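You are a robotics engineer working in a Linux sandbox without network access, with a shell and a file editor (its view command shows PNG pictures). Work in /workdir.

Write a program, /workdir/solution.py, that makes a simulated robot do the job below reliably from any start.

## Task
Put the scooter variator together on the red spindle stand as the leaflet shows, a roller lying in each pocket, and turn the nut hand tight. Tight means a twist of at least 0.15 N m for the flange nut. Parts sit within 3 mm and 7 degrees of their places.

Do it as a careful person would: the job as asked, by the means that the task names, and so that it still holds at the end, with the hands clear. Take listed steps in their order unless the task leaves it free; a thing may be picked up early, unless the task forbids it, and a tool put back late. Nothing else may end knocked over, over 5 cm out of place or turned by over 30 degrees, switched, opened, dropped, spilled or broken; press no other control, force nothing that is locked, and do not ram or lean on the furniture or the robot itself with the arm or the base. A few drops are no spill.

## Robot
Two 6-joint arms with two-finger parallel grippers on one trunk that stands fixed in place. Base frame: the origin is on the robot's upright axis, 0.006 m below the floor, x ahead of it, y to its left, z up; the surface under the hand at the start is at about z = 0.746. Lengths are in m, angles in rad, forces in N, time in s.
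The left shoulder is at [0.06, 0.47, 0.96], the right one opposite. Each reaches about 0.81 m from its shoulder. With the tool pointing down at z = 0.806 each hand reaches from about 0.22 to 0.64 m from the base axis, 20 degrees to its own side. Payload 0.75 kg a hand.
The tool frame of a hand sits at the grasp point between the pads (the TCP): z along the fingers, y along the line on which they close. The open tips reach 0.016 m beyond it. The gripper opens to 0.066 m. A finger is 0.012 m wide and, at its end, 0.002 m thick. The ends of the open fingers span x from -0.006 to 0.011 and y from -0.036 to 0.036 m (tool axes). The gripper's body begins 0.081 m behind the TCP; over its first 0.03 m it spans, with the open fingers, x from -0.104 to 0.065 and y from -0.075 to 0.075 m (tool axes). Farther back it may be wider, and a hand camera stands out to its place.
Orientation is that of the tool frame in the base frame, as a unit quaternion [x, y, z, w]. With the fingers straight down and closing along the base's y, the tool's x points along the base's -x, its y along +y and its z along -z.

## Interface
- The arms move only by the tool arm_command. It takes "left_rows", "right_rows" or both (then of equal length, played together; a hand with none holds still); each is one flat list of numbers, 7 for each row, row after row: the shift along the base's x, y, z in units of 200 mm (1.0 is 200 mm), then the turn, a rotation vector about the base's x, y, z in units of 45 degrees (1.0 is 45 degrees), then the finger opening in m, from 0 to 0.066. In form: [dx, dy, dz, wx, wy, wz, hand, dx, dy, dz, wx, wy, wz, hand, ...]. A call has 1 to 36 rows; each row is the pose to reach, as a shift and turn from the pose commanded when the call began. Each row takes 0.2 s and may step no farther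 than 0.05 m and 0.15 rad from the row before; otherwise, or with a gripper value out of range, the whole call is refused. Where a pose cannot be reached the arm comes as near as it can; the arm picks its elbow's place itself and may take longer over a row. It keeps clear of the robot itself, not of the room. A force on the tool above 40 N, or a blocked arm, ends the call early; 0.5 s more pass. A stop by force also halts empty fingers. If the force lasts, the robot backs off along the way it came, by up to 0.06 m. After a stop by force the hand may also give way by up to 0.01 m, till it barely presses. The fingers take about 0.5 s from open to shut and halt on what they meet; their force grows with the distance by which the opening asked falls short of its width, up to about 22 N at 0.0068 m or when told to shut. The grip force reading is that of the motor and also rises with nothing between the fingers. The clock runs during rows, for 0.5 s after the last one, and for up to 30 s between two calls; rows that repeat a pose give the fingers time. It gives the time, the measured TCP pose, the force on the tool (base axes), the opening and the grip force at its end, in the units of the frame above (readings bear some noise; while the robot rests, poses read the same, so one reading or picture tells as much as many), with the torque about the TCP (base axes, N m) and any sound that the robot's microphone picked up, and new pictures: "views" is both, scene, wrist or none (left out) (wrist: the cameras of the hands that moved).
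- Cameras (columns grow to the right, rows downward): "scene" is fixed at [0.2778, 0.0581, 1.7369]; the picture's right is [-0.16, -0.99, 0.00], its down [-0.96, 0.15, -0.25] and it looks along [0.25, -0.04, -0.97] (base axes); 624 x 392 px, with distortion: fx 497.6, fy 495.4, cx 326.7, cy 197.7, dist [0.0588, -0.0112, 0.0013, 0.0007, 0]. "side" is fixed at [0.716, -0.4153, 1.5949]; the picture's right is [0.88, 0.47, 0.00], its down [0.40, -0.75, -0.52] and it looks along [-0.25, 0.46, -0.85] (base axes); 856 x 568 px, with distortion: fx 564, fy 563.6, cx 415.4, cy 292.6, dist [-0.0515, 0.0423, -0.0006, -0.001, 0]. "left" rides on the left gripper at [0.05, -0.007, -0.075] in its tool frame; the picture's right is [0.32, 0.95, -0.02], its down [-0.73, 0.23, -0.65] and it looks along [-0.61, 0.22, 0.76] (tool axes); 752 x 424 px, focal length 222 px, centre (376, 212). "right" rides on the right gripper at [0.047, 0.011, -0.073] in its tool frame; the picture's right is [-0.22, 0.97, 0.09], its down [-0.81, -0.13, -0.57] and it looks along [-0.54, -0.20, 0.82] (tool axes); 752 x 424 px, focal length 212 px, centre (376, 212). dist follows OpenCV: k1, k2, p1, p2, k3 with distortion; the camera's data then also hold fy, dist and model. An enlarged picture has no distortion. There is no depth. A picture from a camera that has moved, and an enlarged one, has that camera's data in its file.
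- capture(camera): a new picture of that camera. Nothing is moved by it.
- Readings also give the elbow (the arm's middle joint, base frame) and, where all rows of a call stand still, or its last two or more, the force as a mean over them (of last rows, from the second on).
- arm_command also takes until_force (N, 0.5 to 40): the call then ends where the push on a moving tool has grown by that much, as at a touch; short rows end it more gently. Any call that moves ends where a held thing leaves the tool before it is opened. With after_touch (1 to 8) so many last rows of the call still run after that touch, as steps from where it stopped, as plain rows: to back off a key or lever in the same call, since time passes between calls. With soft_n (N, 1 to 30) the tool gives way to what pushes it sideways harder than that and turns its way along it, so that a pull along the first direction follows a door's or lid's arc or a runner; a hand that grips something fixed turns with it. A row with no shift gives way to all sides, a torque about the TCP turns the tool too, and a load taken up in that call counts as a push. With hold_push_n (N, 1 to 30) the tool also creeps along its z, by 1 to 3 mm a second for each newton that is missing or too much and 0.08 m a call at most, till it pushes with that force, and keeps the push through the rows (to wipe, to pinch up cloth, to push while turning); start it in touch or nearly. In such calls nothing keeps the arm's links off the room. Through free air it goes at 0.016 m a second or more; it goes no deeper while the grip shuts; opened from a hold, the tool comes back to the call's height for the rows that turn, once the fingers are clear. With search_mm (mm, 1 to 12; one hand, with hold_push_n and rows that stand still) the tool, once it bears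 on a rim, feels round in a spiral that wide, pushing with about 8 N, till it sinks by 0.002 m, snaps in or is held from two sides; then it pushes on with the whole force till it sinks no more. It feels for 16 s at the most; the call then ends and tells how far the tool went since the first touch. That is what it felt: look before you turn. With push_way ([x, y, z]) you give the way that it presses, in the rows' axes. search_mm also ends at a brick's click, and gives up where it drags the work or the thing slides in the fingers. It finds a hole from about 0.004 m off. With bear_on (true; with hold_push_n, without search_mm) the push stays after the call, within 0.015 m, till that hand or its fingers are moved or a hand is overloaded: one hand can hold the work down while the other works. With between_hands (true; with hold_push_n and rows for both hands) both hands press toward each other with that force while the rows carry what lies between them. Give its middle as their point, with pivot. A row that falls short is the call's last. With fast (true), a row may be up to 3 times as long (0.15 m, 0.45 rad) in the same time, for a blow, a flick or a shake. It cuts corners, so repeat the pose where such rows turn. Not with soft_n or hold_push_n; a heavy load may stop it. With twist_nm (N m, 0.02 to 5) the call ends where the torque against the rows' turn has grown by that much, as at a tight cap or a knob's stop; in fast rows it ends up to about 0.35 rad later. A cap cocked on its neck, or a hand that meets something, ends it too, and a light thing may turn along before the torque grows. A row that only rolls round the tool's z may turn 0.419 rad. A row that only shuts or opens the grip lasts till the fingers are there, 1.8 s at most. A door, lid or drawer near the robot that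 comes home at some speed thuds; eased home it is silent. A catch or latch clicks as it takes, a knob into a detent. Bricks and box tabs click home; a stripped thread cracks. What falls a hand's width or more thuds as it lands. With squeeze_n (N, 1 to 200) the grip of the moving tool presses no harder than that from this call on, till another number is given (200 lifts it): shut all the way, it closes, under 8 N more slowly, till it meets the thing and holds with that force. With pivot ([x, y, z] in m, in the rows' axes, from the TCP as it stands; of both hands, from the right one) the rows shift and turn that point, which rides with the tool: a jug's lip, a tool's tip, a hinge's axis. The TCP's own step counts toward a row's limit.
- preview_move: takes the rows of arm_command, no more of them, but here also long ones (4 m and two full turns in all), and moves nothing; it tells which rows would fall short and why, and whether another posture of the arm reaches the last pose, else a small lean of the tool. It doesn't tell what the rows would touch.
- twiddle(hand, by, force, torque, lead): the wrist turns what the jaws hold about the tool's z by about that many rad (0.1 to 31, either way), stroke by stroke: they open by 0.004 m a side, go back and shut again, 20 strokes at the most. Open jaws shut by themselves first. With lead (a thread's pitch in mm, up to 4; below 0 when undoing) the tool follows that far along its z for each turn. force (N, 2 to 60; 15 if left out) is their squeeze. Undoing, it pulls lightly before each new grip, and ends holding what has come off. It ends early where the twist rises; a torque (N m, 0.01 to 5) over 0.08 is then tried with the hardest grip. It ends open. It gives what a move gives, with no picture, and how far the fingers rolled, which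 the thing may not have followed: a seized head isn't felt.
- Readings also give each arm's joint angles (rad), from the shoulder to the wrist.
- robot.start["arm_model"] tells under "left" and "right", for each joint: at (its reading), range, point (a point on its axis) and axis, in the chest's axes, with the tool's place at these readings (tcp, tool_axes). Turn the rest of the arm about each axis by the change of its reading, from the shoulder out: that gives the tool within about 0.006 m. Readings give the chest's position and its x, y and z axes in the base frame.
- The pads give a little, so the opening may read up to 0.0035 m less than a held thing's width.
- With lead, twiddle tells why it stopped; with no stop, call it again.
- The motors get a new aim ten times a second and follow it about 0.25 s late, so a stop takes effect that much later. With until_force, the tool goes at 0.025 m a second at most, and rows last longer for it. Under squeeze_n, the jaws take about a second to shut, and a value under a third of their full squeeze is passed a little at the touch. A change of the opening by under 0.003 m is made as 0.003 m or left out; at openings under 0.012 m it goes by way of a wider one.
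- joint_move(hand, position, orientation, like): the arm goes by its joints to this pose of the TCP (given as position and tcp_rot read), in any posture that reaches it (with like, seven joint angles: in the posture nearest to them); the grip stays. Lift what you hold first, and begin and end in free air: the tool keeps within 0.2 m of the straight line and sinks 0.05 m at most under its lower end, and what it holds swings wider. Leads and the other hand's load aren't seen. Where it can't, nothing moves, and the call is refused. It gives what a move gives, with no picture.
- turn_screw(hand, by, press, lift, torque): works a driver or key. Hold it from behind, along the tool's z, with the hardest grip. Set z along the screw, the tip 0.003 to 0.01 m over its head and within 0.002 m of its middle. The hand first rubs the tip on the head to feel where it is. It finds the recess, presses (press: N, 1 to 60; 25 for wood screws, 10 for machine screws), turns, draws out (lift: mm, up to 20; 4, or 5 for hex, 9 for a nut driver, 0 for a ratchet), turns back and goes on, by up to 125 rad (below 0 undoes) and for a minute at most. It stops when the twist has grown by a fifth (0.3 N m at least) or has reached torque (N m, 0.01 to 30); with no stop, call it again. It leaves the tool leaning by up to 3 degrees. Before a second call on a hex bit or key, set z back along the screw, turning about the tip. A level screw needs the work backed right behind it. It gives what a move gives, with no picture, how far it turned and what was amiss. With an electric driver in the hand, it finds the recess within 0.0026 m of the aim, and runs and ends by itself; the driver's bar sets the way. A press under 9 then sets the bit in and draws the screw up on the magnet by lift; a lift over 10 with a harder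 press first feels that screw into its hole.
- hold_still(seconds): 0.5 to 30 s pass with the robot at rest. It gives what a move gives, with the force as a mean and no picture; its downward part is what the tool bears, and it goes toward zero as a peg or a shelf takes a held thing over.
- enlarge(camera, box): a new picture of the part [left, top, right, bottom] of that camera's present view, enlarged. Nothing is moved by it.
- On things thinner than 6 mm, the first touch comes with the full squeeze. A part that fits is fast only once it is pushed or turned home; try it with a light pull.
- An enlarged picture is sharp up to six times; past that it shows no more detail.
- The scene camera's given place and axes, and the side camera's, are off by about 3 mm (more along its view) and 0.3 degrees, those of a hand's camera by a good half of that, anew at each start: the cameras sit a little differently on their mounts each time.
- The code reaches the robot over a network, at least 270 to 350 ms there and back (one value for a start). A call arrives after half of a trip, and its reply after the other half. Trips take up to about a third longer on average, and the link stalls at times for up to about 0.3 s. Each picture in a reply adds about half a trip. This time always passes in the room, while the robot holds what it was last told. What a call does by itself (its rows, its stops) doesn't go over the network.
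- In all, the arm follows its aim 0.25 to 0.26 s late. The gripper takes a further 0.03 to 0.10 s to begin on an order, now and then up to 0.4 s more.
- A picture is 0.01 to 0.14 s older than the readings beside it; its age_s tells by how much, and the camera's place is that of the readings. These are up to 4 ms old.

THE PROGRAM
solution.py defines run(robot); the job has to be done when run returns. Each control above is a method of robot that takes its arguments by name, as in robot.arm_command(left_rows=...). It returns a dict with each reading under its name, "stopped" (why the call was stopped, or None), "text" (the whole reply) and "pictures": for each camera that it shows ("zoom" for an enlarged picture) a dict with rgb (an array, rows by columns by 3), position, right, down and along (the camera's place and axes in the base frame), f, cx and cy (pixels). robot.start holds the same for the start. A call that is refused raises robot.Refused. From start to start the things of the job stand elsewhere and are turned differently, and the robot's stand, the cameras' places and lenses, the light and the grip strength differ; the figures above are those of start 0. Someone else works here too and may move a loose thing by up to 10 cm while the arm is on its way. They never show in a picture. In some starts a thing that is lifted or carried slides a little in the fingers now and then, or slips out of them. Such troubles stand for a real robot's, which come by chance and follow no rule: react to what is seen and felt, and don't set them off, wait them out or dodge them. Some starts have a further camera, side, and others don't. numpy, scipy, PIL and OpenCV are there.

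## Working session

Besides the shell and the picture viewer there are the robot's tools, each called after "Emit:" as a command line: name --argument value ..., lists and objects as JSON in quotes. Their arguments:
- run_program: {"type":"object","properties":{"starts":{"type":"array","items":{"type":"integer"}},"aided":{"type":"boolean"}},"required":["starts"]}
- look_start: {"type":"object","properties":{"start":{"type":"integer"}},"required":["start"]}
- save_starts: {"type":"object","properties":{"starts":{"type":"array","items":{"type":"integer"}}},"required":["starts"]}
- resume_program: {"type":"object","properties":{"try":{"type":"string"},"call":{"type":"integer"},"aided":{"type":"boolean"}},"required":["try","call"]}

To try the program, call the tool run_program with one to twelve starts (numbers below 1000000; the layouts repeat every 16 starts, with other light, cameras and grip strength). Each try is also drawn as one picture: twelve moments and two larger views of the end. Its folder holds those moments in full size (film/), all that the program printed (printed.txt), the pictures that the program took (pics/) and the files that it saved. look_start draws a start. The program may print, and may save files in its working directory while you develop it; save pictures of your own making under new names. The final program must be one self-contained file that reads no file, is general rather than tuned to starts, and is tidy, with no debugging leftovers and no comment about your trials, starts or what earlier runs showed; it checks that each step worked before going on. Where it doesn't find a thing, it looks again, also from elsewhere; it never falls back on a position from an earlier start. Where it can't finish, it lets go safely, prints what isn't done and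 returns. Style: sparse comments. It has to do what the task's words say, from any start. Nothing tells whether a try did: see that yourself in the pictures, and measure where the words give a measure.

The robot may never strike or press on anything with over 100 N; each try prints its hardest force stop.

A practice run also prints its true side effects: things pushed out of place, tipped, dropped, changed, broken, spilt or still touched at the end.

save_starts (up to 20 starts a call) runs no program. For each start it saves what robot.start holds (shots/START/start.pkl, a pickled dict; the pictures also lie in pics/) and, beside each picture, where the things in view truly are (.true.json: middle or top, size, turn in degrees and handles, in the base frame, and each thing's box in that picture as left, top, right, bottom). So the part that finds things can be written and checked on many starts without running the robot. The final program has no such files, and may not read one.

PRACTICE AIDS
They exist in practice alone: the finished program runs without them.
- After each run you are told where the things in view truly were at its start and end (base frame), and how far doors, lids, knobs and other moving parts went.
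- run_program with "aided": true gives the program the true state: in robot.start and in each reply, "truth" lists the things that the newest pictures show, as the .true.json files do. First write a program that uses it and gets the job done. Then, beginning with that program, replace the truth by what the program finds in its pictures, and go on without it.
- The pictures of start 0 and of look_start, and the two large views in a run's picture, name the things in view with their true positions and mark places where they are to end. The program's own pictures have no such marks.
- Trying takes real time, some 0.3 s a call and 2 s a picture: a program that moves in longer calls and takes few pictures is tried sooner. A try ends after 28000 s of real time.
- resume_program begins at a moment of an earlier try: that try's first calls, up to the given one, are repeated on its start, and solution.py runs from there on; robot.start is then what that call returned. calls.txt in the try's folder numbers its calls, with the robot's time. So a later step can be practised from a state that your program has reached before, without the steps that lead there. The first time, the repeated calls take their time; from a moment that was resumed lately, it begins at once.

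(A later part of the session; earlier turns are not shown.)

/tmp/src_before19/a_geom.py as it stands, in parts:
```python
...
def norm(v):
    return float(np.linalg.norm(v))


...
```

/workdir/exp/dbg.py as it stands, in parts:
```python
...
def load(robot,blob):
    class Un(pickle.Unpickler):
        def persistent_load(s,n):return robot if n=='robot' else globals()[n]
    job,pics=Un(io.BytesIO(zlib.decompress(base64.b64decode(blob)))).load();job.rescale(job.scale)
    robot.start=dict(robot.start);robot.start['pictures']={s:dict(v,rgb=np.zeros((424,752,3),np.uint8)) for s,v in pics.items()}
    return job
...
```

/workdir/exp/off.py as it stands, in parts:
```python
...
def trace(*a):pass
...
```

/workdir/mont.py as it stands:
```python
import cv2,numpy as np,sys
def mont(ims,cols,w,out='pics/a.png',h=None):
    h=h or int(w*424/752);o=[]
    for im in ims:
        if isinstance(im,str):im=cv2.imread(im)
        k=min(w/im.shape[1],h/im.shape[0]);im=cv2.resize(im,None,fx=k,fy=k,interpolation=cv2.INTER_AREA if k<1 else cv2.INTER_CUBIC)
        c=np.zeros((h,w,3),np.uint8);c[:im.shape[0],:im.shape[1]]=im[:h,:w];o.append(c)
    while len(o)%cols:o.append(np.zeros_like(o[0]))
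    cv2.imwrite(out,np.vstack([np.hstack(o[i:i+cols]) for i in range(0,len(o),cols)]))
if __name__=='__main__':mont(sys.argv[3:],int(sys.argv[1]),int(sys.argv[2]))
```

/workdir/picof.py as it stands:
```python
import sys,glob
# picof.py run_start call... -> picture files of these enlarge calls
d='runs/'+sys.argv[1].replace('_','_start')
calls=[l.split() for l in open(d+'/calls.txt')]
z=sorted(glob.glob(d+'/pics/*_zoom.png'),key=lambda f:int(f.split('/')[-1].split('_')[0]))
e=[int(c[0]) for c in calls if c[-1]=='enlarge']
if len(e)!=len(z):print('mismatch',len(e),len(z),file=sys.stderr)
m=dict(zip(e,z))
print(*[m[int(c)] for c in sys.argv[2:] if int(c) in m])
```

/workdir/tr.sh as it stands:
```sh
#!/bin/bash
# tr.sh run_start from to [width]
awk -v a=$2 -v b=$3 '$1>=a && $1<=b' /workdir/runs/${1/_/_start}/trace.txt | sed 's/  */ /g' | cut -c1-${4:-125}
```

```bash
cd /workdir && python3 - <<'E'
import pickle,numpy as np
O=pickle.load(open('/tmp/washO.pkl','rb'))
F=[o for o in O if o[5]>.02]
print(len({(o[0],o[2]) for o in O}),'surveys')
for o in sorted([o for o in F if o[4]>.09 and o[3]+o[4]>.55],key=lambda o:-o[6]):print(o[0][4:],o[1],'g%.2f sc %.2f cl %.2f blank %.2f rest %.2f'%(o[2],o[3],o[4],o[6],o[7]),np.round(o[9][:3,3]*1e3))
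E
```

```text
23 surveys
start117 102 g1.46 sc 0.42 cl 0.17 blank 0.77 rest 0.43 [ 436. -385.  754.]
start2 118 g1.87 sc 0.51 cl 0.28 blank 0.76 rest 0.95 [ 443. -463.  738.]
start124 117 g2.25 sc 0.37 cl 0.19 blank 0.75 rest 0.64 [679. 259. 737.]
start2 118 g1.87 sc 0.46 cl 0.20 blank 0.70 rest 0.88 [ 445. -453.  748.]
start122 119 g2.22 sc 0.52 cl 0.09 blank 0.69 rest 0.69 [ 522. -530.  751.]
start117 113 g1.46 sc 0.37 cl 0.22 blank 0.54 rest 0.48 [ 449. -120.  757.]
start122 100 g2.22 sc 0.43 cl 0.36 blank 0.54 rest 0.34 [ 534. -227.  755.]
start116 109 g1.00 sc 0.37 cl 0.25 blank 0.52 rest 0.53 [728. 211. 751.]
start2 118 g1.87 sc 0.52 cl 0.14 blank 0.50 rest 0.93 [ 459. -420.  744.]
start122 108 g2.22 sc 0.41 cl 0.20 blank 0.48 rest 0.40 [ 498. -197.  751.]
start122 117 g2.22 sc 0.41 cl 0.20 blank 0.48 rest 0.64 [ 456. -202.  754.]
start122 100 g2.22 sc 0.38 cl 0.19 blank 0.47 rest 0.24 [ 447. -203.  754.]
start122 100 g2.22 sc 0.39 cl 0.20 blank 0.43 rest 0.42 [ 490. -190.  750.]
start123 128 g1.78 sc 0.40 cl 0.17 blank 0.34 rest 0.51 [645. 283. 750.]
start2 118 g1.87 sc 0.48 cl 0.19 blank 0.34 rest 0.56 [ 504. -183.  747.]
start122 100 g2.22 sc 0.40 cl 0.29 blank 0.32 rest 0.35 [ 494. -150.  760.]
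start120 119 g1.00 sc 0.57 cl 0.35 blank 0.29 rest 0.51 [ 741. -189.  740.]
start113 121 g1.48 sc 0.39 cl 0.18 blank 0.28 rest 0.59 [ 459. -551.  741.]
start116 109 g1.66 sc 0.40 cl 0.18 blank 0.27 rest 0.57 [684. 244. 752.]
start2 112 g1.87 sc 0.60 cl 0.54 blank 0.26 rest 0.59 [ 796. -187.  761.]
start117 102 g1.46 sc 0.48 cl 0.16 blank 0.26 rest 0.48 [ 430. -182.  765.]
start120 126 g1.00 sc 0.52 cl 0.26 blank 0.26 rest 0.55 [ 714. -274.  749.]
start2 110 g1.87 sc 0.34 cl 0.25 blank 0.25 rest 0.38 [609. 120. 745.]
start118 130 g1.32 sc 0.41 cl 0.19 blank 0.25 rest 0.50 [715. 218. 775.]
start120 119 g1.00 sc 0.48 cl 0.14 blank 0.23 rest 0.56 [ 703. -149.  756.]
start2 112 g1.87 sc 0.49 cl 0.20 blank 0.22 rest 0.41 [ 775. -127.  742.]
start2 112 g1.87 sc 0.64 cl 0.39 blank 0.22 rest 0.66 [ 827. -323.  748.]
start117 116 g1.46 sc 0.45 cl 0.17 blank 0.21 rest 0.56 [ 754. -107.  768.]
start120 119 g1.00 sc 0.51 cl 0.31 blank 0.21 rest 0.53 [ 702. -279.  746.]
start123 117 g1.78 sc 0.45 cl 0.19 blank 0.19 rest 0.45 [439. 262. 754.]
start123 133 g1.78 sc 0.53 cl 0.28 blank 0.18 rest 0.56 [426. 218. 747.]
start123 114 g1.78 sc 0.59 cl 0.40 blank 0.18 rest 0.60 [423. 228. 761.]
start116 102 g1.66 sc 0.42 cl 0.16 blank 0.17 rest 0.45 [432. 222. 746.]
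start117 116 g1.46 sc 0.44 cl 0.20 blank 0.17 rest 0.47 [ 769. -107.  757.]
start116 114 g1.66 sc 0.44 cl 0.17 blank 0.15 rest 0.43 [445. 221. 750.]
start117 116 g1.46 sc 0.63 cl 0.26 blank 0.13 rest 0.49 [ 728. -136.  744.]
start124 105 g2.25 sc 0.50 cl 0.29 blank 0.13 rest 0.49 [478. 272. 731.]
start123 131 g1.78 sc 0.38 cl 0.17 blank 0.13 rest 0.30 [520. 283. 769.]
start116 102 g1.66 sc 0.54 cl 0.10 blank 0.12 rest 0.50 [408. 282. 755.]
start117 113 g1.00 sc 0.42 cl 0.18 blank 0.12 rest 0.49 [ 533. -221.  750.]
start117 113 g1.00 sc 0.44 cl 0.20 blank 0.12 rest 0.41 [ 530. -220.  754.]
start113 110 g1.48 sc 0.60 cl 0.16 blank 0.11 rest 0.63 [ 686. -134.  731.]
start121 136 g1.00 sc 0.47 cl 0.24 blank 0.11 rest 0.61 [ 516. -454.  768.]
start2 112 g1.87 sc 0.48 cl 0.13 blank 0.10 rest 0.44 [ 847. -276.  764.]
start123 117 g1.78 sc 0.46 cl 0.17 blank 0.10 rest 0.49 [412. 282. 751.]
start124 105 g2.25 sc 0.37 cl 0.20 blank 0.10 rest 0.37 [516. 263. 738.]
start119 122 g1.48 sc 0.40 cl 0.31 blank 0.09 rest 0.54 [ 513. -109.  752.]
start120 119 g1.00 sc 0.57 cl 0.44 blank 0.09 rest 0.65 [ 718. -129.  749.]
start116 116 g1.66 sc 0.43 cl 0.31 blank 0.09 rest 0.55 [425. 227. 742.]
start120 119 g1.00 sc 0.53 cl 0.24 blank 0.09 rest 0.58 [ 706. -156.  748.]
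start120 119 g1.00 sc 0.43 cl 0.30 blank 0.09 rest 0.46 [ 734. -222.  745.]
start124 119 g2.25 sc 0.40 cl 0.16 blank 0.08 rest 0.39 [476. 264. 749.]
start120 116 g1.00 sc 0.56 cl 0.10 blank 0.08 rest 0.67 [ 747. -110.  771.]
start123 131 g1.78 sc 0.46 cl 0.10 blank 0.08 rest 0.59 [443. 231. 768.]
start116 116 g1.66 sc 0.57 cl 0.18 blank 0.07 rest 0.53 [442. 276. 739.]
start123 117 g1.78 sc 0.41 cl 0.22 blank 0.07 rest 0.36 [403. 223. 749.]
start116 114 g1.66 sc 0.53 cl 0.18 blank 0.07 rest 0.54 [447. 235. 762.]
start124 119 g2.25 sc 0.56 cl 0.31 blank 0.07 rest 0.61 [507. 319. 727.]
start123 117 g1.78 sc 0.44 cl 0.18 blank 0.06 rest 0.39 [442. 240. 740.]
start116 102 g1.66 sc 0.49 cl 0.26 blank 0.06 rest 0.48 [454. 263. 757.]
start123 133 g1.78 sc 0.64 cl 0.31 blank 0.06 rest 0.72 [376. 217. 765.]
start123 133 g1.78 sc 0.64 cl 0.22 blank 0.06 rest 0.72 [377. 214. 760.]
start123 133 g1.78 sc 0.52 cl 0.27 blank 0.06 rest 0.53 [432. 218. 748.]
start116 102 g1.66 sc 0.52 cl 0.28 blank 0.05 rest 0.62 [446. 264. 756.]
start123 133 g1.78 sc 0.58 cl 0.39 blank 0.05 rest 0.68 [388. 276. 751.]
start124 105 g2.25 sc 0.54 cl 0.43 blank 0.05 rest 0.56 [472. 276. 750.]
start123 131 g1.78 sc 0.46 cl 0.29 blank 0.05 rest 0.43 [442. 226. 754.]
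start120 119 g1.00 sc 0.47 cl 0.28 blank 0.04 rest 0.45 [ 766. -220.  748.]
start116 114 g1.66 sc 0.53 cl 0.11 blank 0.04 rest 0.53 [442. 286. 753.]
start124 119 g2.25 sc 0.47 cl 0.30 blank 0.03 rest 0.40 [494. 264. 742.]
start123 117 g1.78 sc 0.68 cl 0.55 blank 0.03 rest 0.71 [417. 287. 755.]
start124 119 g2.25 sc 0.52 cl 0.11 blank 0.03 rest 0.53 [540. 270. 736.]
start112 135 g1.45 sc 0.64 cl 0.36 blank 0.03 rest 0.58 [ 853. -245.  758.]
start124 119 g2.25 sc 0.49 cl 0.34 blank 0.03 rest 0.41 [494. 264. 743.]
start123 117 g1.78 sc 0.58 cl 0.12 blank 0.02 rest 0.60 [454. 267. 747.]
start116 102 g1.66 sc 0.47 cl 0.14 blank 0.02 rest 0.52 [433. 222. 753.]
start122 112 g2.22 sc 0.66 cl 0.42 blank 0.02 rest 0.71 [751. -73. 751.]
start124 119 g2.25 sc 0.52 cl 0.19 blank 0.02 rest 0.60 [520. 269. 755.]
start124 119 g2.25 sc 0.52 cl 0.19 blank 0.02 rest 0.60 [520. 269. 754.]
start117 119 g1.46 sc 0.47 cl 0.34 blank 0.02 rest 0.40 [ 775. -107.  746.]
start117 119 g1.00 sc 0.59 cl 0.24 blank 0.02 rest 0.62 [ 831. -169.  752.]
start116 99 g1.66 sc 0.49 cl 0.16 blank 0.02 rest 0.54 [398. 253. 755.]
start119 122 g1.48 sc 0.48 cl 0.33 blank 0.02 rest 0.46 [ 455. -100.  752.]
start116 116 g1.66 sc 0.51 cl 0.16 blank 0.01 rest 0.49 [407. 272. 749.]
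start112 124 g1.45 sc 0.47 cl 0.17 blank 0.01 rest 0.41 [ 465. -252.  750.]
start112 124 g1.45 sc 0.41 cl 0.27 blank 0.01 rest 0.39 [ 522. -213.  754.]
start113 110 g1.48 sc 0.55 cl 0.37 blank 0.01 rest 0.60 [ 737. -115.  746.]
start116 99 g1.66 sc 0.49 cl 0.15 blank 0.01 rest 0.52 [395. 253. 762.]
start113 113 g1.48 sc 0.63 cl 0.14 blank 0.01 rest 0.62 [ 759. -172.  744.]
start120 116 g1.00 sc 0.48 cl 0.37 blank 0.01 rest 0.51 [695. -11. 746.]
start113 110 g1.48 sc 0.49 cl 0.23 blank 0.01 rest 0.59 [ 715. -111.  759.]
start123 114 g1.78 sc 0.47 cl 0.29 blank 0.01 rest 0.46 [378. 250. 764.]
start112 131 g1.00 sc 0.47 cl 0.21 blank 0.00 rest 0.46 [ 468. -161.  765.]
start112 135 g1.00 sc 0.66 cl 0.41 blank 0.00 rest 0.67 [ 836. -248.  759.]
start112 135 g1.00 sc 0.40 cl 0.19 blank 0.00 rest 0.42 [ 763. -136.  752.]
start112 135 g1.00 sc 0.45 cl 0.18 blank 0.00 rest 0.55 [ 767. -187.  742.]
start112 135 g1.45 sc 0.45 cl 0.18 blank 0.00 rest 0.55 [ 766. -187.  742.]
start116 99 g1.00 sc 0.40 cl 0.17 blank 0.00 rest 0.32 [406. 252. 748.]
start116 102 g1.00 sc 0.44 cl 0.26 blank 0.00 rest 0.53 [410. 221. 758.]
start116 102 g1.00 sc 0.52 cl 0.15 blank 0.00 rest 0.44 [407. 284. 752.]
start116 102 g1.00 sc 0.43 cl 0.14 blank 0.00 rest 0.42 [431. 213. 745.]
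start116 102 g1.00 sc 0.50 cl 0.12 blank 0.00 rest 0.42 [407. 283. 754.]
start116 116 g1.00 sc 0.48 cl 0.40 blank 0.00 rest 0.56 [424. 222. 753.]
start116 116 g1.00 sc 0.36 cl 0.19 blank 0.00 rest 0.41 [465. 284. 755.]
start116 116 g1.00 sc 0.50 cl 0.14 blank 0.00 rest 0.61 [452. 211. 771.]
start116 116 g1.00 sc 0.42 cl 0.21 blank 0.00 rest 0.38 [393. 265. 749.]
start116 107 g1.66 sc 0.46 cl 0.18 blank 0.00 rest 0.53 [621.  28. 753.]
start116 112 g1.66 sc 0.49 cl 0.29 blank 0.00 rest 0.49 [677. 249. 752.]
start116 114 g1.66 sc 0.62 cl 0.32 blank 0.00 rest 0.63 [459. 266. 769.]
start116 114 g1.66 sc 0.59 cl 0.46 blank 0.00 rest 0.62 [456. 257. 744.]
start116 116 g1.66 sc 0.61 cl 0.26 blank 0.00 rest 0.62 [441. 279. 749.]
start113 110 g1.00 sc 0.48 cl 0.21 blank 0.00 rest 0.58 [ 715. -111.  759.]
start113 110 g1.00 sc 0.56 cl 0.41 blank 0.00 rest 0.56 [ 739. -115.  745.]
start113 110 g1.00 sc 0.60 cl 0.16 blank 0.00 rest 0.60 [ 686. -134.  731.]
start113 113 g1.00 sc 0.58 cl 0.20 blank 0.00 rest 0.51 [ 765. -171.  742.]
start117 102 g1.00 sc 0.42 cl 0.21 blank 0.00 rest 0.39 [ 431. -180.  766.]
start117 113 g1.00 sc 0.42 cl 0.33 blank 0.00 rest 0.48 [ 557. -167.  749.]
start117 116 g1.00 sc 0.43 cl 0.15 blank 0.00 rest 0.53 [ 754. -106.  767.]
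start117 116 g1.00 sc 0.59 cl 0.25 blank 0.00 rest 0.49 [ 731. -136.  740.]
start119 127 g1.00 sc 0.37 cl 0.23 blank 0.00 rest 0.36 [ 560. -109.  740.]
start120 112 g1.00 sc 0.75 cl 0.46 blank 0.00 rest 0.75 [ 682. -191.  748.]
start120 119 g1.00 sc 0.60 cl 0.27 blank 0.00 rest 0.58 [ 657. -156.  737.]
start120 119 g1.00 sc 0.47 cl 0.09 blank 0.00 rest 0.53 [ 659. -202.  737.]
start120 126 g1.00 sc 0.35 cl 0.20 blank 0.00 rest 0.37 [ 666. -209.  756.]
start2 112 g1.00 sc 0.54 cl 0.09 blank 0.00 rest 0.55 [769. -84. 740.]
start2 112 g1.00 sc 0.63 cl 0.45 blank 0.00 rest 0.55 [ 804. -187.  762.]
start2 112 g1.00 sc 0.44 cl 0.22 blank 0.00 rest 0.41 [ 771. -119.  744.]
start2 112 g1.00 sc 0.65 cl 0.49 blank 0.00 rest 0.63 [ 828. -322.  746.]
start2 112 g1.00 sc 0.46 cl 0.25 blank 0.00 rest 0.47 [ 738. -203.  743.]
start2 112 g1.00 sc 0.51 cl 0.10 blank 0.00 rest 0.49 [ 745. -257.  739.]
start2 118 g1.00 sc 0.44 cl 0.20 blank 0.00 rest 0.45 [ 430. -200.  742.]
start2 110 g1.87 sc 0.44 cl 0.18 blank 0.00 rest 0.38 [727. -18. 737.]
start2 112 g1.87 sc 0.45 cl 0.16 blank 0.00 rest 0.44 [ 695. -243.  739.]
start2 112 g1.87 sc 0.52 cl 0.10 blank 0.00 rest 0.50 [ 746. -256.  738.]
start2 121 g1.87 sc 0.90 cl 0.35 blank 0.00 rest 0.93 [ 380. -210.  750.]
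start118 123 g1.00 sc 0.37 cl 0.19 blank 0.00 rest 0.32 [517. 204. 754.]
start118 136 g1.00 sc 0.54 cl 0.14 blank 0.00 rest 0.54 [508. 220. 774.]
start118 123 g1.32 sc 0.46 cl 0.10 blank 0.00 rest 0.48 [527. 207. 747.]
start118 123 g1.32 sc 0.48 cl 0.22 blank 0.00 rest 0.44 [524. 205. 748.]
start118 136 g1.32 sc 0.54 cl 0.37 blank 0.00 rest 0.52 [508. 224. 754.]
start118 136 g1.32 sc 0.43 cl 0.13 blank 0.00 rest 0.43 [503. 206. 761.]
start121 121 g1.00 sc 0.45 cl 0.10 blank 0.00 rest 0.40 [ 394. -235.  767.]
start123 114 g1.00 sc 0.50 cl 0.17 blank 0.00 rest 0.39 [378. 254. 749.]
start123 114 g1.00 sc 0.50 cl 0.19 blank 0.00 rest 0.39 [378. 254. 748.]
start123 117 g1.00 sc 0.51 cl 0.34 blank 0.00 rest 0.40 [393. 215. 746.]
start123 117 g1.00 sc 0.48 cl 0.26 blank 0.00 rest 0.58 [380. 218. 764.]
start123 117 g1.00 sc 0.48 cl 0.32 blank 0.00 rest 0.59 [381. 218. 760.]
start123 117 g1.00 sc 0.47 cl 0.29 blank 0.00 rest 0.58 [381. 218. 755.]
start123 117 g1.00 sc 0.51 cl 0.32 blank 0.00 rest 0.51 [432. 228. 742.]
start123 117 g1.00 sc 0.50 cl 0.31 blank 0.00 rest 0.49 [431. 228. 742.]
start123 133 g1.00 sc 0.46 cl 0.18 blank 0.00 rest 0.42 [433. 248. 750.]
start123 133 g1.00 sc 0.40 cl 0.16 blank 0.00 rest 0.36 [369. 236. 749.]
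start123 114 g1.78 sc 0.52 cl 0.26 blank 0.00 rest 0.52 [443. 259. 768.]
start123 117 g1.78 sc 0.53 cl 0.46 blank 0.00 rest 0.53 [391. 224. 759.]
start123 117 g1.78 sc 0.54 cl 0.16 blank 0.00 rest 0.55 [398. 237. 753.]
start123 117 g1.78 sc 0.60 cl 0.38 blank 0.00 rest 0.53 [415. 298. 757.]
start123 117 g1.78 sc 0.66 cl 0.49 blank 0.00 rest 0.59 [396. 235. 760.]
start123 117 g1.78 sc 0.53 cl 0.46 blank 0.00 rest 0.53 [391. 225. 757.]
start123 117 g1.78 sc 0.53 cl 0.46 blank 0.00 rest 0.53 [391. 224. 759.]
start123 133 g1.78 sc 0.57 cl 0.14 blank 0.00 rest 0.68 [393. 270. 767.]
start124 105 g1.00 sc 0.54 cl 0.18 blank 0.00 rest 0.58 [476. 266. 755.]
start124 105 g1.00 sc 0.53 cl 0.17 blank 0.00 rest 0.46 [545. 264. 733.]
start124 119 g1.00 sc 0.50 cl 0.20 blank 0.00 rest 0.50 [494. 236. 730.]
start124 119 g2.25 sc 0.61 cl 0.19 blank 0.00 rest 0.69 [477. 298. 727.]
start124 119 g2.25 sc 0.68 cl 0.34 blank 0.00 rest 0.73 [473. 273. 741.]
start124 119 g2.25 sc 0.64 cl 0.29 blank 0.00 rest 0.73 [525. 299. 750.]
start124 121 g2.25 sc 0.55 cl 0.31 blank 0.00 rest 0.63 [479. 296. 737.]
```

```bash
cd /workdir && grep -n "SETBACK" runs/021_start123/trace.txt | cut -c1-120; grep -B7 "SETBACK.*force" runs/021_start123/trace.txt | sed 's/  */ /g' | cut -c1-150; python3 - <<'E'
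import glob,re,numpy as np
rows=[]
for f in glob.glob('/workdir/runs/0[12][19]_start*/trace.txt'):
    kind='';sd=False
    for l in open(f):
        if '=====' in l:kind=l.split()[2]
        if 'set down' in l:sd=True
        if ' entry ' in l:sd=False
        m=re.match(r'(\d+) press (\S+) \[(.*?)\] \[(.*?)\]',l)
        if m:
            F=np.array(eval(m[4]));rows.append((np.linalg.norm(F),f[14:-10],m[1],kind,sd,float(m[2]),m[3].split()[2],F))
rows.sort(key=lambda r:-r[0])
for r in rows[:14]:print('%.0f'%r[0],*r[1:])
print(len(rows),np.percentile([r[0] for r in rows],[50,90,99]))
E
```

```text
435:625 SETBACK stopped in row 1 (left hand): the force on the tool passed its limit at 40 N (the readings are from afte
616 set down 14.5 [ 0.8 0.4 2.3 -0.1 0.2 -0.1] [0. 0. 1.] [317. 230. 742.5] 0
620 press 10.03 [-1.7 2.8 7.9 7.5 7.8 2.6] [-2.7, 3.1, 3.0] 0.0168
621 press 0 [-0.8 1.9 1.3 4. 0.5 6.7] [-4.4, 5.6, 12.8] 0.0168
622 press 0 [-0.7 1.8 1.3 3.3 -1.7 6. ] [-4.0, 6.0, 14.0] 0.0168
623 press -3 [ 0.7 0.8 0.8 -3.1 -4.4 -1.4] [-6.7, 7.1, 20.4] 0.0168
624 press -6 [ 1.2 0.4 0. -6.5 -7. 3.3] [-7.3, 8.0, 25.0] 0.0168
625 > arm_command stops so far: 1, the hardest at 40 N | stopped in row 1 (left hand): the force on the tool passed its limit at 40 N (the readings ar
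625 SETBACK stopped in row 1 (left hand): the force on the tool passed its limit at 40 N (the readings are from after the stop); the commanded pose is
27 021_start123 624 nut True -6.0 0. [-7.3  8.  25. ]
27 019_start2 610 spacer True -6.0 1. [-8.1  7.5 24.5]
25 019_start15 685 piece True -6.0 1.7 [-7.9 -7.6 22.4]
25 019_start113 547 roller False 1.856 10.7 [-1.1  4.  24.3]
24 019_start113 546 roller False 4.866 10.9 [ 1.   6.1 23. ]
23 021_start2 748 nut False -6.0 1.1 [-5.9 12.7 18.7]
23 019_start113 528 roller False 1.988 10.8 [ 0.5  6.  22.2]
23 021_start123 623 nut True -3.0 0.8 [-6.7  7.1 20.4]
22 019_start120 1008 roller True -6.0 0.4 [-7.  -5.  20.2]
21 021_start118 416 roller True -3.0 0.1 [-4.5 -5.  20.1]
21 021_start2 574 spacer True -6.0 -0.9 [-7.3  5.5 19.1]
21 019_start113 526 roller False 3.456 11. [ 0.5  7.4 19.3]
20 019_start120 1119 roller True -6.0 0.8 [-2.4 -1.4 20.3]
20 019_start15 407 roller True 0.0 0.5 [-1.9 -2.6 20.1]
1810 [ 4.50499719 14.97140546 19.67904214]
```

```bash
cd /workdir && ./tr.sh 021_118 372 406 110 | grep -v "locate\|cheapest" | head -30; echo; ./tr.sh 021_121 620 634 120 | grep -v cheapest; echo; ./tr.sh 021_2 748 790 130 | grep -v "cheapest\|locate group" | head -24
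```

```text
374 entry 12 [-0.3 0. 0.3 4. 1. 1. ] [-1.7, -2.9, -0.5]
375 press 1.593 [ 2.1 2.7 5.8 14.4 -11.3 2.3] [1.2, 0.8, 7.5] 0.0126
376 press 0 [ 2.2 2.6 5.8 14.4 -11.3 2.3] [2.9, 4.5, 13.0] 0.0126
377 press -0.1859 [ 2.2 2.5 5.7 14.4 -11.3 2.3] [1.6, 1.9, 7.6] 0.0126
378 press -3.286 [ 2.5 2.9 5.7 17.2 -11.2 2.3] [-0.8, -1.8, 13.6] 0.0126
379 hold change [-0.1 -0.1 0.2] [0. 0. 0.2]
381 hold change [-0. -0. 0.] [-0. -0. 0.]
384 entry 12 [ 0.3 -0.1 -0.9 -4.4 -2. 1.5] [1.7, 1.8, -5.2]
385 press 0.3852 [ 1.6 1.9 5.5 7.1 -7.3 1.4] [2.1, 4.0, 13.2] 0.0126
386 press 0 [ 1.6 2.3 5.3 11.4 -8.6 1.4] [-1.7, -3.3, 10.5] 0.0126
387 press -0.6769 [ 1.4 2.3 5.4 9.9 -7.2 1.4] [1.0, 1.1, 5.7] 0.0126
388 press -3.58 [ 1.7 2.8 5.4 11.4 -8.6 1.4] [-2.2, -2.1, 12.2] 0.0126
389 hold change [ 0.1 -0.1 -0.1] [0.6 0. 0.1]
391 hold change [-0. -0. -0.] [-0. -0. 0.1]
393 entry 12 [ 0.7 -0.6 1. -2.3 8.5 1.1] [-3.5, -7.9, 1.7]
394 press 2.368 [ 1.2 1. 5.7 7.8 -1.1 -3.4] [1.2, 3.1, 6.9] 0.0126
395 press 0 [ 1.6 1.6 5.6 10.7 -3.9 -4.8] [2.5, 3.5, 13.2] 0.0126
396 press -0.4015 [ 1.7 1.9 5.6 12.2 -5.2 -3.5] [1.6, 0.8, 9.8] 0.0126
397 press -3.399 [ 2.2 2.9 5.4 17.9 -7.9 -4.9] [0.6, 0.4, 14.0] 0.0126
398 hold change [ 0.1 -0. -0.1] [ 0.4 0. -0. ]
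400 hold change [-0. -0. -0.] [-0. -0. 0.]
401 entry 12 [ 0. 0.8 1.4 -2. 2.6 7.3] [-0.4, -0.2, -4.5]
402 press 2.681 [ 1. 0.7 5.6 5.5 -4.3 -1.5] [0.2, 1.7, 6.7] 0.0126
403 press 0 [ 1.3 1.4 5.3 9.7 -5.6 -1.6] [-0.9, -1.6, 8.8] 0.0126
404 press -0.6642 [ 1.7 2.4 5.3 12.6 -8.4 -1.6] [0.2, -0.1, 13.2] 0.0126
405 press -3.66 [ 1.9 2.4 5.2 15.4 -8.3 -1.6] [1.2, 2.7, 16.3] 0.0126
406 hold change [ 0. -0. -0.] [ 0.4 0. -0.1]
406 SETBACK the roller does not go in

621 locate group 0.77 0.73 918 [309.4 -5.8 753.5] d [ 0. -0.1 0.7] [ 0.3 -0.2 -0.4]
621 locate piece 0.80 0.54 146 [289.1 28. 806.4] d [-0.3 -0.6 -8.4] [0.2 0.2 0.9]
622 locate piece 0.91 0.74 142 [289.2 28.3 805.4] d [-0.2 -0.3 0.5] [-0. -0. -0.2]
622 RESULT piece 0.907 0.7377 [-0.2 -0.3 0.5] 0.01967 0.64
622 locate piece 0.91 0.86 116 [289.3 -40.7 807.7] d [-0.4 -0.3 -7.1] [-0.2 -1.4 -0.7]
623 locate piece 0.93 0.76 104 [289.3 -40.7 806.4] d [-0.4 -0.3 1.5] [-0.3 -1.2 -0.1]
623 RESULT piece 0.9287 0.7598 [-0.4 -0.3 1.5] 1.249 -0.7946
623 locate piece 0.00 0.00 0 [349.2 -5.6 804.9] d [ 0. 0. -9.9] [0. 0. 0.]
623 ===== piece 1.318
626 recognise piece 0.85 0.65 174 [ 570.5 -244.2 763. ] 0.3745
626 locate piece 0.93 0.90 166 [ 570.9 -244.1 762.9] d [ 3.1 -0.4 -2. ] [ 0.6 -1.2 0.1]
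626 grasp piece 0.3728 [0.4 0.9 1. 0.1 1.2 0.6] True 0
629 locate piece 0.78 0.50 201 [ 570.8 -244.2 763.4] d [ 0.2 -0.1 0.5] [-1.8 -1.4 -0.7]
629 grasp piece 1.031 [0.4 0.9 1. 0. 1.2 0.7] True 0
634 shut 0 18.72 26.3 [1.3 0.2 3.1] [3.9, 1.8, -3.5]
634 SETBACK the grip missed the piece

748 press -6 [ 0.2 -0.5 1.1 -8.3 5.1 2.1] [-5.9, 12.7, 18.7] 0.0176
750 > arm_command stopped in row 3 (left hand): the torque grew by the amount asked; the commanded pose is now the measured one
752 twists [0.15, 0.14] 0.0187 0.0176
755 locate nut 0.85 0.81 253 [318.1 -2.6 825.7] d [-1. 1.2 -2.5] [ -0.2 0.1 -38.8]
756 > arm_command left hand out of reach, approached as far as the arm can: row 3 (row 3: joint 6 at its end (1 is at the shoulder
764 shut 18.9 18.48 23.6 [ 0.7 2. -2. ] [-3.5, 5.2, -0.1]
766 > arm_command stopped in row 12 (left hand): the torque grew by the amount asked; the commanded pose is now the measured one
772 SETBACK the fingers have lost their hold
777 locate nut 0.81 0.72 275 [318.8 -3.5 824.5] d [ 0.2 -0.3 2.1] [ -0.3 -0.6 -43. ]
778 locate nut 0.79 0.59 275 [318.6 -3.2 825.3] d [-0.1 -0. 7.9] [ 0. -0.1 -0.6]
778 RESULT nut 0.7899 0.5921 [-0.1 -0. 7.9] 0.07219 -13.61
778 ===== nut 1.2
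780 recognise nut 0.79 0.70 251 [317.9 -3.7 824.9] 0.03253
780 locate nut 0.78 0.70 252 [317.9 -3.7 824.9] d [-0.7 -0.4 -0.4] [-0. 0.1 -0.1]
780 grasp nut 0.01947 [ 1.1 0.8 1.1 -0.1 1.3 0.2] True 0
783 locate nut 0.86 0.78 270 [318.6 -3.2 825.4] d [0.7 0.4 0.5] [ 0. -0.2 0. ]
783 grasp nut 0.1671 [ 1.1 0.8 1.1 -0.1 1.3 0.2] True 0
787 shut 17.6 18.48 24.2 [ 0.4 -0.1 -0.2] [2.4, -3.6, 3.2]
788 locate nut 0.88 0.71 158 [318.7 -3.2 825.5] d [ 0.4 0.2 -0.1] [-0.1 0.1 -0.1]
788 hold change [-0.1 0.5 0.1] [ 0.1 -0. 0.1]
790 entry 13.3 [ 0.2 0.1 -1.2 -1.5 0.3 4.2] [2.0, -2.5, 0.6]
```

```bash
cd /workdir && ./tr.sh 021_121 635 660 110 | grep "seen\|recognise" | head -3; echo; ./tr.sh 021_2 736 748 110 | grep "entry\|press\|hold c"; ./tr.sh 021_2 790 900 110 | grep "press\|stroke\|twists\|RESULT\|shut"; ./tr.sh 021_118 340 374 120 | grep "grasp\|hold c\|shut\|pocket\|SETB"; python3 mont.py 2 752 runs/021_start118/o0373_* $(python3 picof.py 021_118 379)
```

```text
645 seen piece 1.533 [ 568.5 -250. 772.2] 0.1322 []
648 recognise piece 0.83 0.68 172 [ 569.4 -249.6 763. ] 0.32

736 press 0.844 [ 0.4 -0.3 5.6 -3. 0.9 0.8] [-2.1, 4.7, 11.5] 0.0176
737 press 0 [ 0.4 -0.4 5.3 -3.3 1.2 2.2] [-2.2, 5.3, 12.0] 0.0176
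738 press -0.7219 [ 0.1 -0.5 4.9 -2. 2.6 1.9] [-3.7, 5.5, 14.0] 0.0176
739 press -4.127 [ 0.4 -1. 4.1 -8.6 0.6 2.6] [-4.6, 8.0, 17.4] 0.0176
740 hold change [-0.9 -0.1 -0.9] [ 0.8 -7. 0.3]
742 hold change [-0. -0. -0.2] [-0.3 -0.8 0.2]
744 entry 13.3 [-0.3 0.4 -0.4 15.3 8.4 -2.2] [-3.2, 3.2, 1.5]
745 press 0.6252 [-0.1 -0.3 1.3 0.2 2.6 -0.4] [1.2, 0.5, 5.8] 0.0176
746 press 0 [-0.1 -0.3 1.2 -2.5 4.9 -1. ] [1.8, -2.0, 3.9] 0.0176
747 press -3 [ 0.2 -0.3 1.1 -6.9 3.9 2.5] [-1.6, 5.9, 14.6] 0.0176
748 press -6 [ 0.2 -0.5 1.1 -8.3 5.1 2.1] [-5.9, 12.7, 18.7] 0.0176
791 press 0 [ 0.3 0.1 1. -2.3 -1.5 4.3] [2.1, -3.9, 6.7] 0.0176
792 press -3 [ 0.3 -0. 1.1 -2.4 -1.5 2.5] [-6.5, 12.3, 7.8] 0.0176
793 press -6 [ 0.5 -0.3 0.2 -5.9 -4.4 0.2] [0.9, -1.7, 14.8] 0.0176
795 stroke 6.505 0.09106 [-3.4, 5.2, 12.2]
803 shut 17.6 18.48 24 [-0.3 -0.5 0.3] [0.0, 1.5, -0.2]
806 stroke 5.942 0.07106 [-2.5, 5.9, 6.0]
813 shut 17.6 18.48 24.1 [-0.3 -0.1 -1.2] [2.5, -4.2, -0.1]
816 stroke 5.208 0.05062 [0.1, 0.2, 9.2]
825 shut 17.6 18.48 23.8 [ 0.1 -0.5 0.1] [0.3, -2.1, -0.4]
828 stroke 4.361 0.03039 [-4.6, 6.4, -0.1]
835 shut 17.6 18.48 24.3 [ 0.1 -0.9 0.6] [0.5, 0.1, 4.6]
838 stroke 3.224 0.01948 [2.3, -3.8, 4.4]
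845 shut 17.6 18.48 24.6 [-0.3 0.5 -0.2] [1.5, -3.0, 4.1]
848 stroke 2.024 0.05024 [1.1, -2.0, 6.2]
861 shut 17.6 18.48 24.2 [-0.2 0.6 1. ] [2.9, -4.2, -0.3]
864 stroke 1.13 0.04013 [-1.3, 2.3, 0.6]
876 shut 17.6 18.48 23.7 [-0.1 0.4 -0.1] [0.2, -2.1, 0.0]
879 stroke 0.2043 0.01 [-2.6, 3.5, -0.6]
885 shut 17.6 18.48 24.1 [ 0.3 -0.3 1. ] [-0.8, 1.7, 1.7]
891 twists [0.23, 0.38, 0.33] 0.0178 0.0176
897 RESULT nut 0.8514 0.7037 [-0. 0.1 -0.5] 0.3231 21.16
340 hold change [ 0. 0. -0.2] [-0.2 -0. -0.2]
350 pocket 30 0.9027
350 pocket 90 1
350 pocket 150 0
350 pocket 210 1
350 pocket 270 0
350 pocket 330 0
353 grasp roller 0.4074 [ 0.4 0.7 1.5 -0. 0.9 -1.2] True 0
356 grasp roller 0.06422 [ 0.4 0.7 1.5 -0. 1. -1.2] True 0
360 shut 12.6 13.06 24.9 [ 0.5 -0.2 -0.4] [-2.5, -2.5, 2.4]
362 hold change [ 0.2 -0.4 0.2] [-0.5 -0. 0. ]
367 hold change [0.2 0. 1.5] [ 0.3 -0. -0.1][ WARN:0@0.010] global loadsave.cpp:275 findDecoder imread_('runs/021_start118/o0373_*'): can't open/read file: check file path/integrity
Traceback (most recent call last):
  File "/workdir/mont.py", line 10, in <module>
    if __name__=='__main__':mont(sys.argv[3:],int(sys.argv[1]),int(sys.argv[2]))
                            ~~~~^^^^^^^^^^^^^^^^^^^^^^^^^^^^^^^^^^^^^^^^^^^^^^^^
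  File "/workdir/mont.py", line 6, in mont
    k=min(w/im.shape[1],h/im.shape[0]);im=cv2.resize(im,None,fx=k,fy=k,interpolation=cv2.INTER_AREA if k<1 else cv2.INTER_CUBIC)
            ^^^^^^^^
AttributeError: 'NoneType' object has no attribute 'shape'
```

View /workdir/pics/a.png

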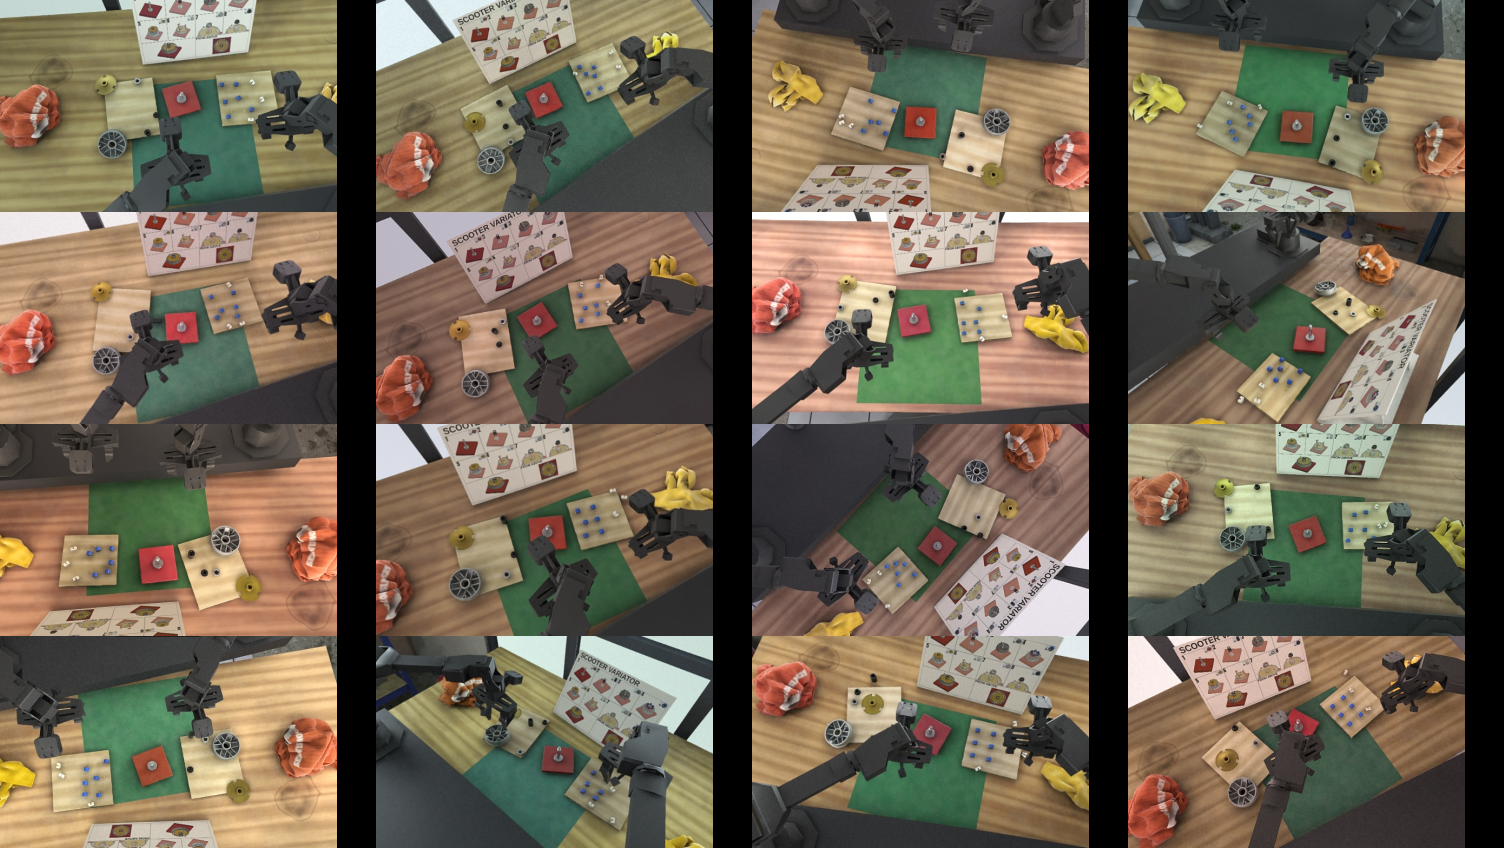

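```bash
cd /workdir && ./tr.sh 021_118 350 382 120 | grep "locate group"; ./tr.sh 021_118 406 470 120 | grep "locate group\|pocket\|press\|hold c" | head -24; python3 mont.py 2 600 runs/021_start118/o0350_* runs/021_start118/o0368_* runs/021_start118/o0379_* runs/021_start118/o0382_*
```

```text
350 locate group 0.84 0.83 986 [322.5 -3.1 744.1] d [-1.3 -0.3 -0.1] [-0.3 0.4 7.7]
368 locate group 0.76 0.55 527 [323.6 -2.9 744.3] d [1.1 0.2 0.2] [-0. 0.1 -0.1]
382 locate group 0.75 0.47 515 [324.1 -2.8 744.1] d [ 0.5 0.1 -0.2] [-0. -0. -1.2]
406 hold change [ 0. -0. -0.] [ 0.4 0. -0.1]
407 hold change [ 0. -0. -0.1] [ 0.2 0. -0. ]
413 press 10.1 [-1.1 -1.5 7.5 -5.5 5.4 0.7] [-2.8, -3.2, 2.3] 0.0126
414 press 0 [-1.6 -1.6 0.9 -7. 9. 3.2] [-5.8, -6.8, 13.4] 0.0126
415 press 0 [-1.1 -1.1 0.9 -5.6 5.3 -1.3] [-4.5, -3.9, 11.6] 0.0126
416 press -3 [ 1. 1. 0.1 3.4 -1.9 -5.9] [-4.5, -5.0, 20.1] 0.0129
421 locate group 0.84 0.82 985 [323.8 -2.8 744. ] d [-0.6 0.3 -0.6] [-0.3 -0.2 -0.5]
421 pocket 30 0.9817
421 pocket 90 1
421 pocket 150 0
421 pocket 210 1
421 pocket 270 0
421 pocket 330 0
429 locate group 0.83 0.82 991 [323.9 -2.9 744.1] d [ 0.1 -0.1 0.1] [-0.3 -0.3 0. ]
429 pocket 30 0.9906
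429 pocket 90 1
429 pocket 150 0
429 pocket 210 1
429 pocket 270 0
429 pocket 330 0
444 hold change [0.1 0.3 1.6] [ 0.5 -0. -0.1]
450 hold change [ 0.1 -0. -0. ] [ 0.1 -0. 0.2]
451 locate group 0.77 0.53 520 [324.5 -3.1 744.4] d [ 0.7 -0.3 0.3] [-0.1 -0.3 0.2]
457 press 2.151 [ 0.4 -0. 2.3 -3.7 -0.4 -3.3] [1.1, 1.7, 4.1] 0.0126
```

View /workdir/pics/a.png

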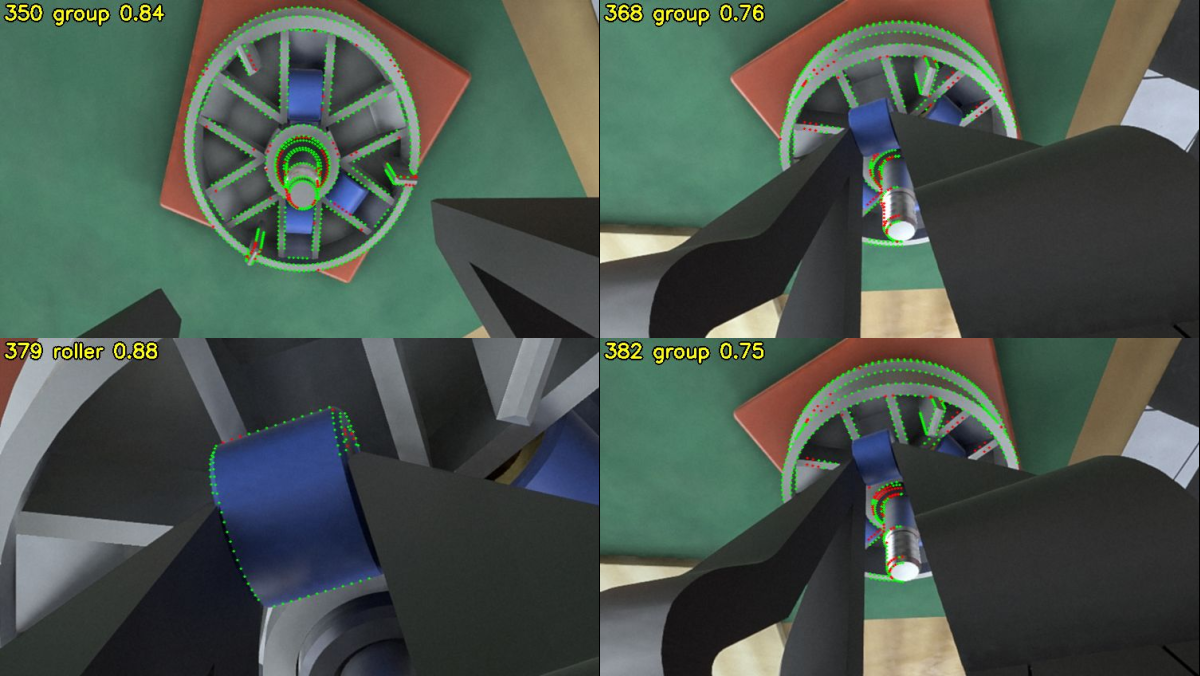

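```bash
cd /workdir && python3 - <<'E'
import glob,re,collections
T=collections.defaultdict(list);F=collections.defaultdict(list)
for f in glob.glob('/workdir/runs/0[12][189]_start*/trace.txt'):
    if f[14:17] not in('018','019','021'):continue
    L=[l.split() for l in open(f)];g=None
    for i,l in enumerate(L):
        if len(l)<5:continue
        if l[1]=='RESULT':T[l[2]].append((round(float(l[3])+float(l[4]),2),l[3][:4],f[15:-10].replace('start',''),l[0]))
        if l[1]=='locate' and l[2]=='group':g=l[0]
        elif l[1]=='locate' and l[0]==g and float(l[3])<.5:F[l[2]].append((float(l[3]),l[4]))
for k in T:print(k,len(T[k]),sorted(T[k])[:3],'| absent',len(F[k]),sorted(F[k])[-3:])
E
```

```text
boss 25 [(1.36, '0.77', '19_125', '191'), (1.4, '0.81', '21_121', '194'), (1.41, '0.80', '21_120', '173')] | absent 6 [(0.22, '0.09'), (0.22, '0.09'), (0.23, '0.11')]
sheave 25 [(1.5, '0.80', '19_116', '226'), (1.5, '0.81', '19_113', '246'), (1.5, '0.82', '19_122', '201')] | absent 6 [(0.0, '0.00'), (0.06, '0.05'), (0.07, '0.04')]
plate 20 [(1.49, '0.82', '21_2', '443'), (1.5, '0.80', '19_125', '456'), (1.52, '0.83', '19_2', '446')] | absent 7 [(0.0, '0.00'), (0.0, '0.00'), (0.0, '0.00')]
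piece 155 [(0.85, '0.69', '21_120', '511'), (0.95, '0.62', '21_112', '553'), (1.0, '0.74', '19_14', '626')] | absent 57 [(0.35, '0.15'), (0.35, '0.17'), (0.37, '0.19')]
spacer 20 [(1.35, '0.79', '19_14', '679'), (1.4, '0.81', '18_19', '603'), (1.42, '0.78', '19_122', '607')] | absent 15 [(0.0, '0.00'), (0.0, '0.00'), (0.0, '0.00')]
nut 17 [(1.24, '0.71', '21_116', '845'), (1.26, '0.73', '19_14', '770'), (1.3, '0.76', '21_124', '717')] | absent 7 [(0.44, '0.31'), (0.48, '0.31'), (0.48, '0.34')]
```

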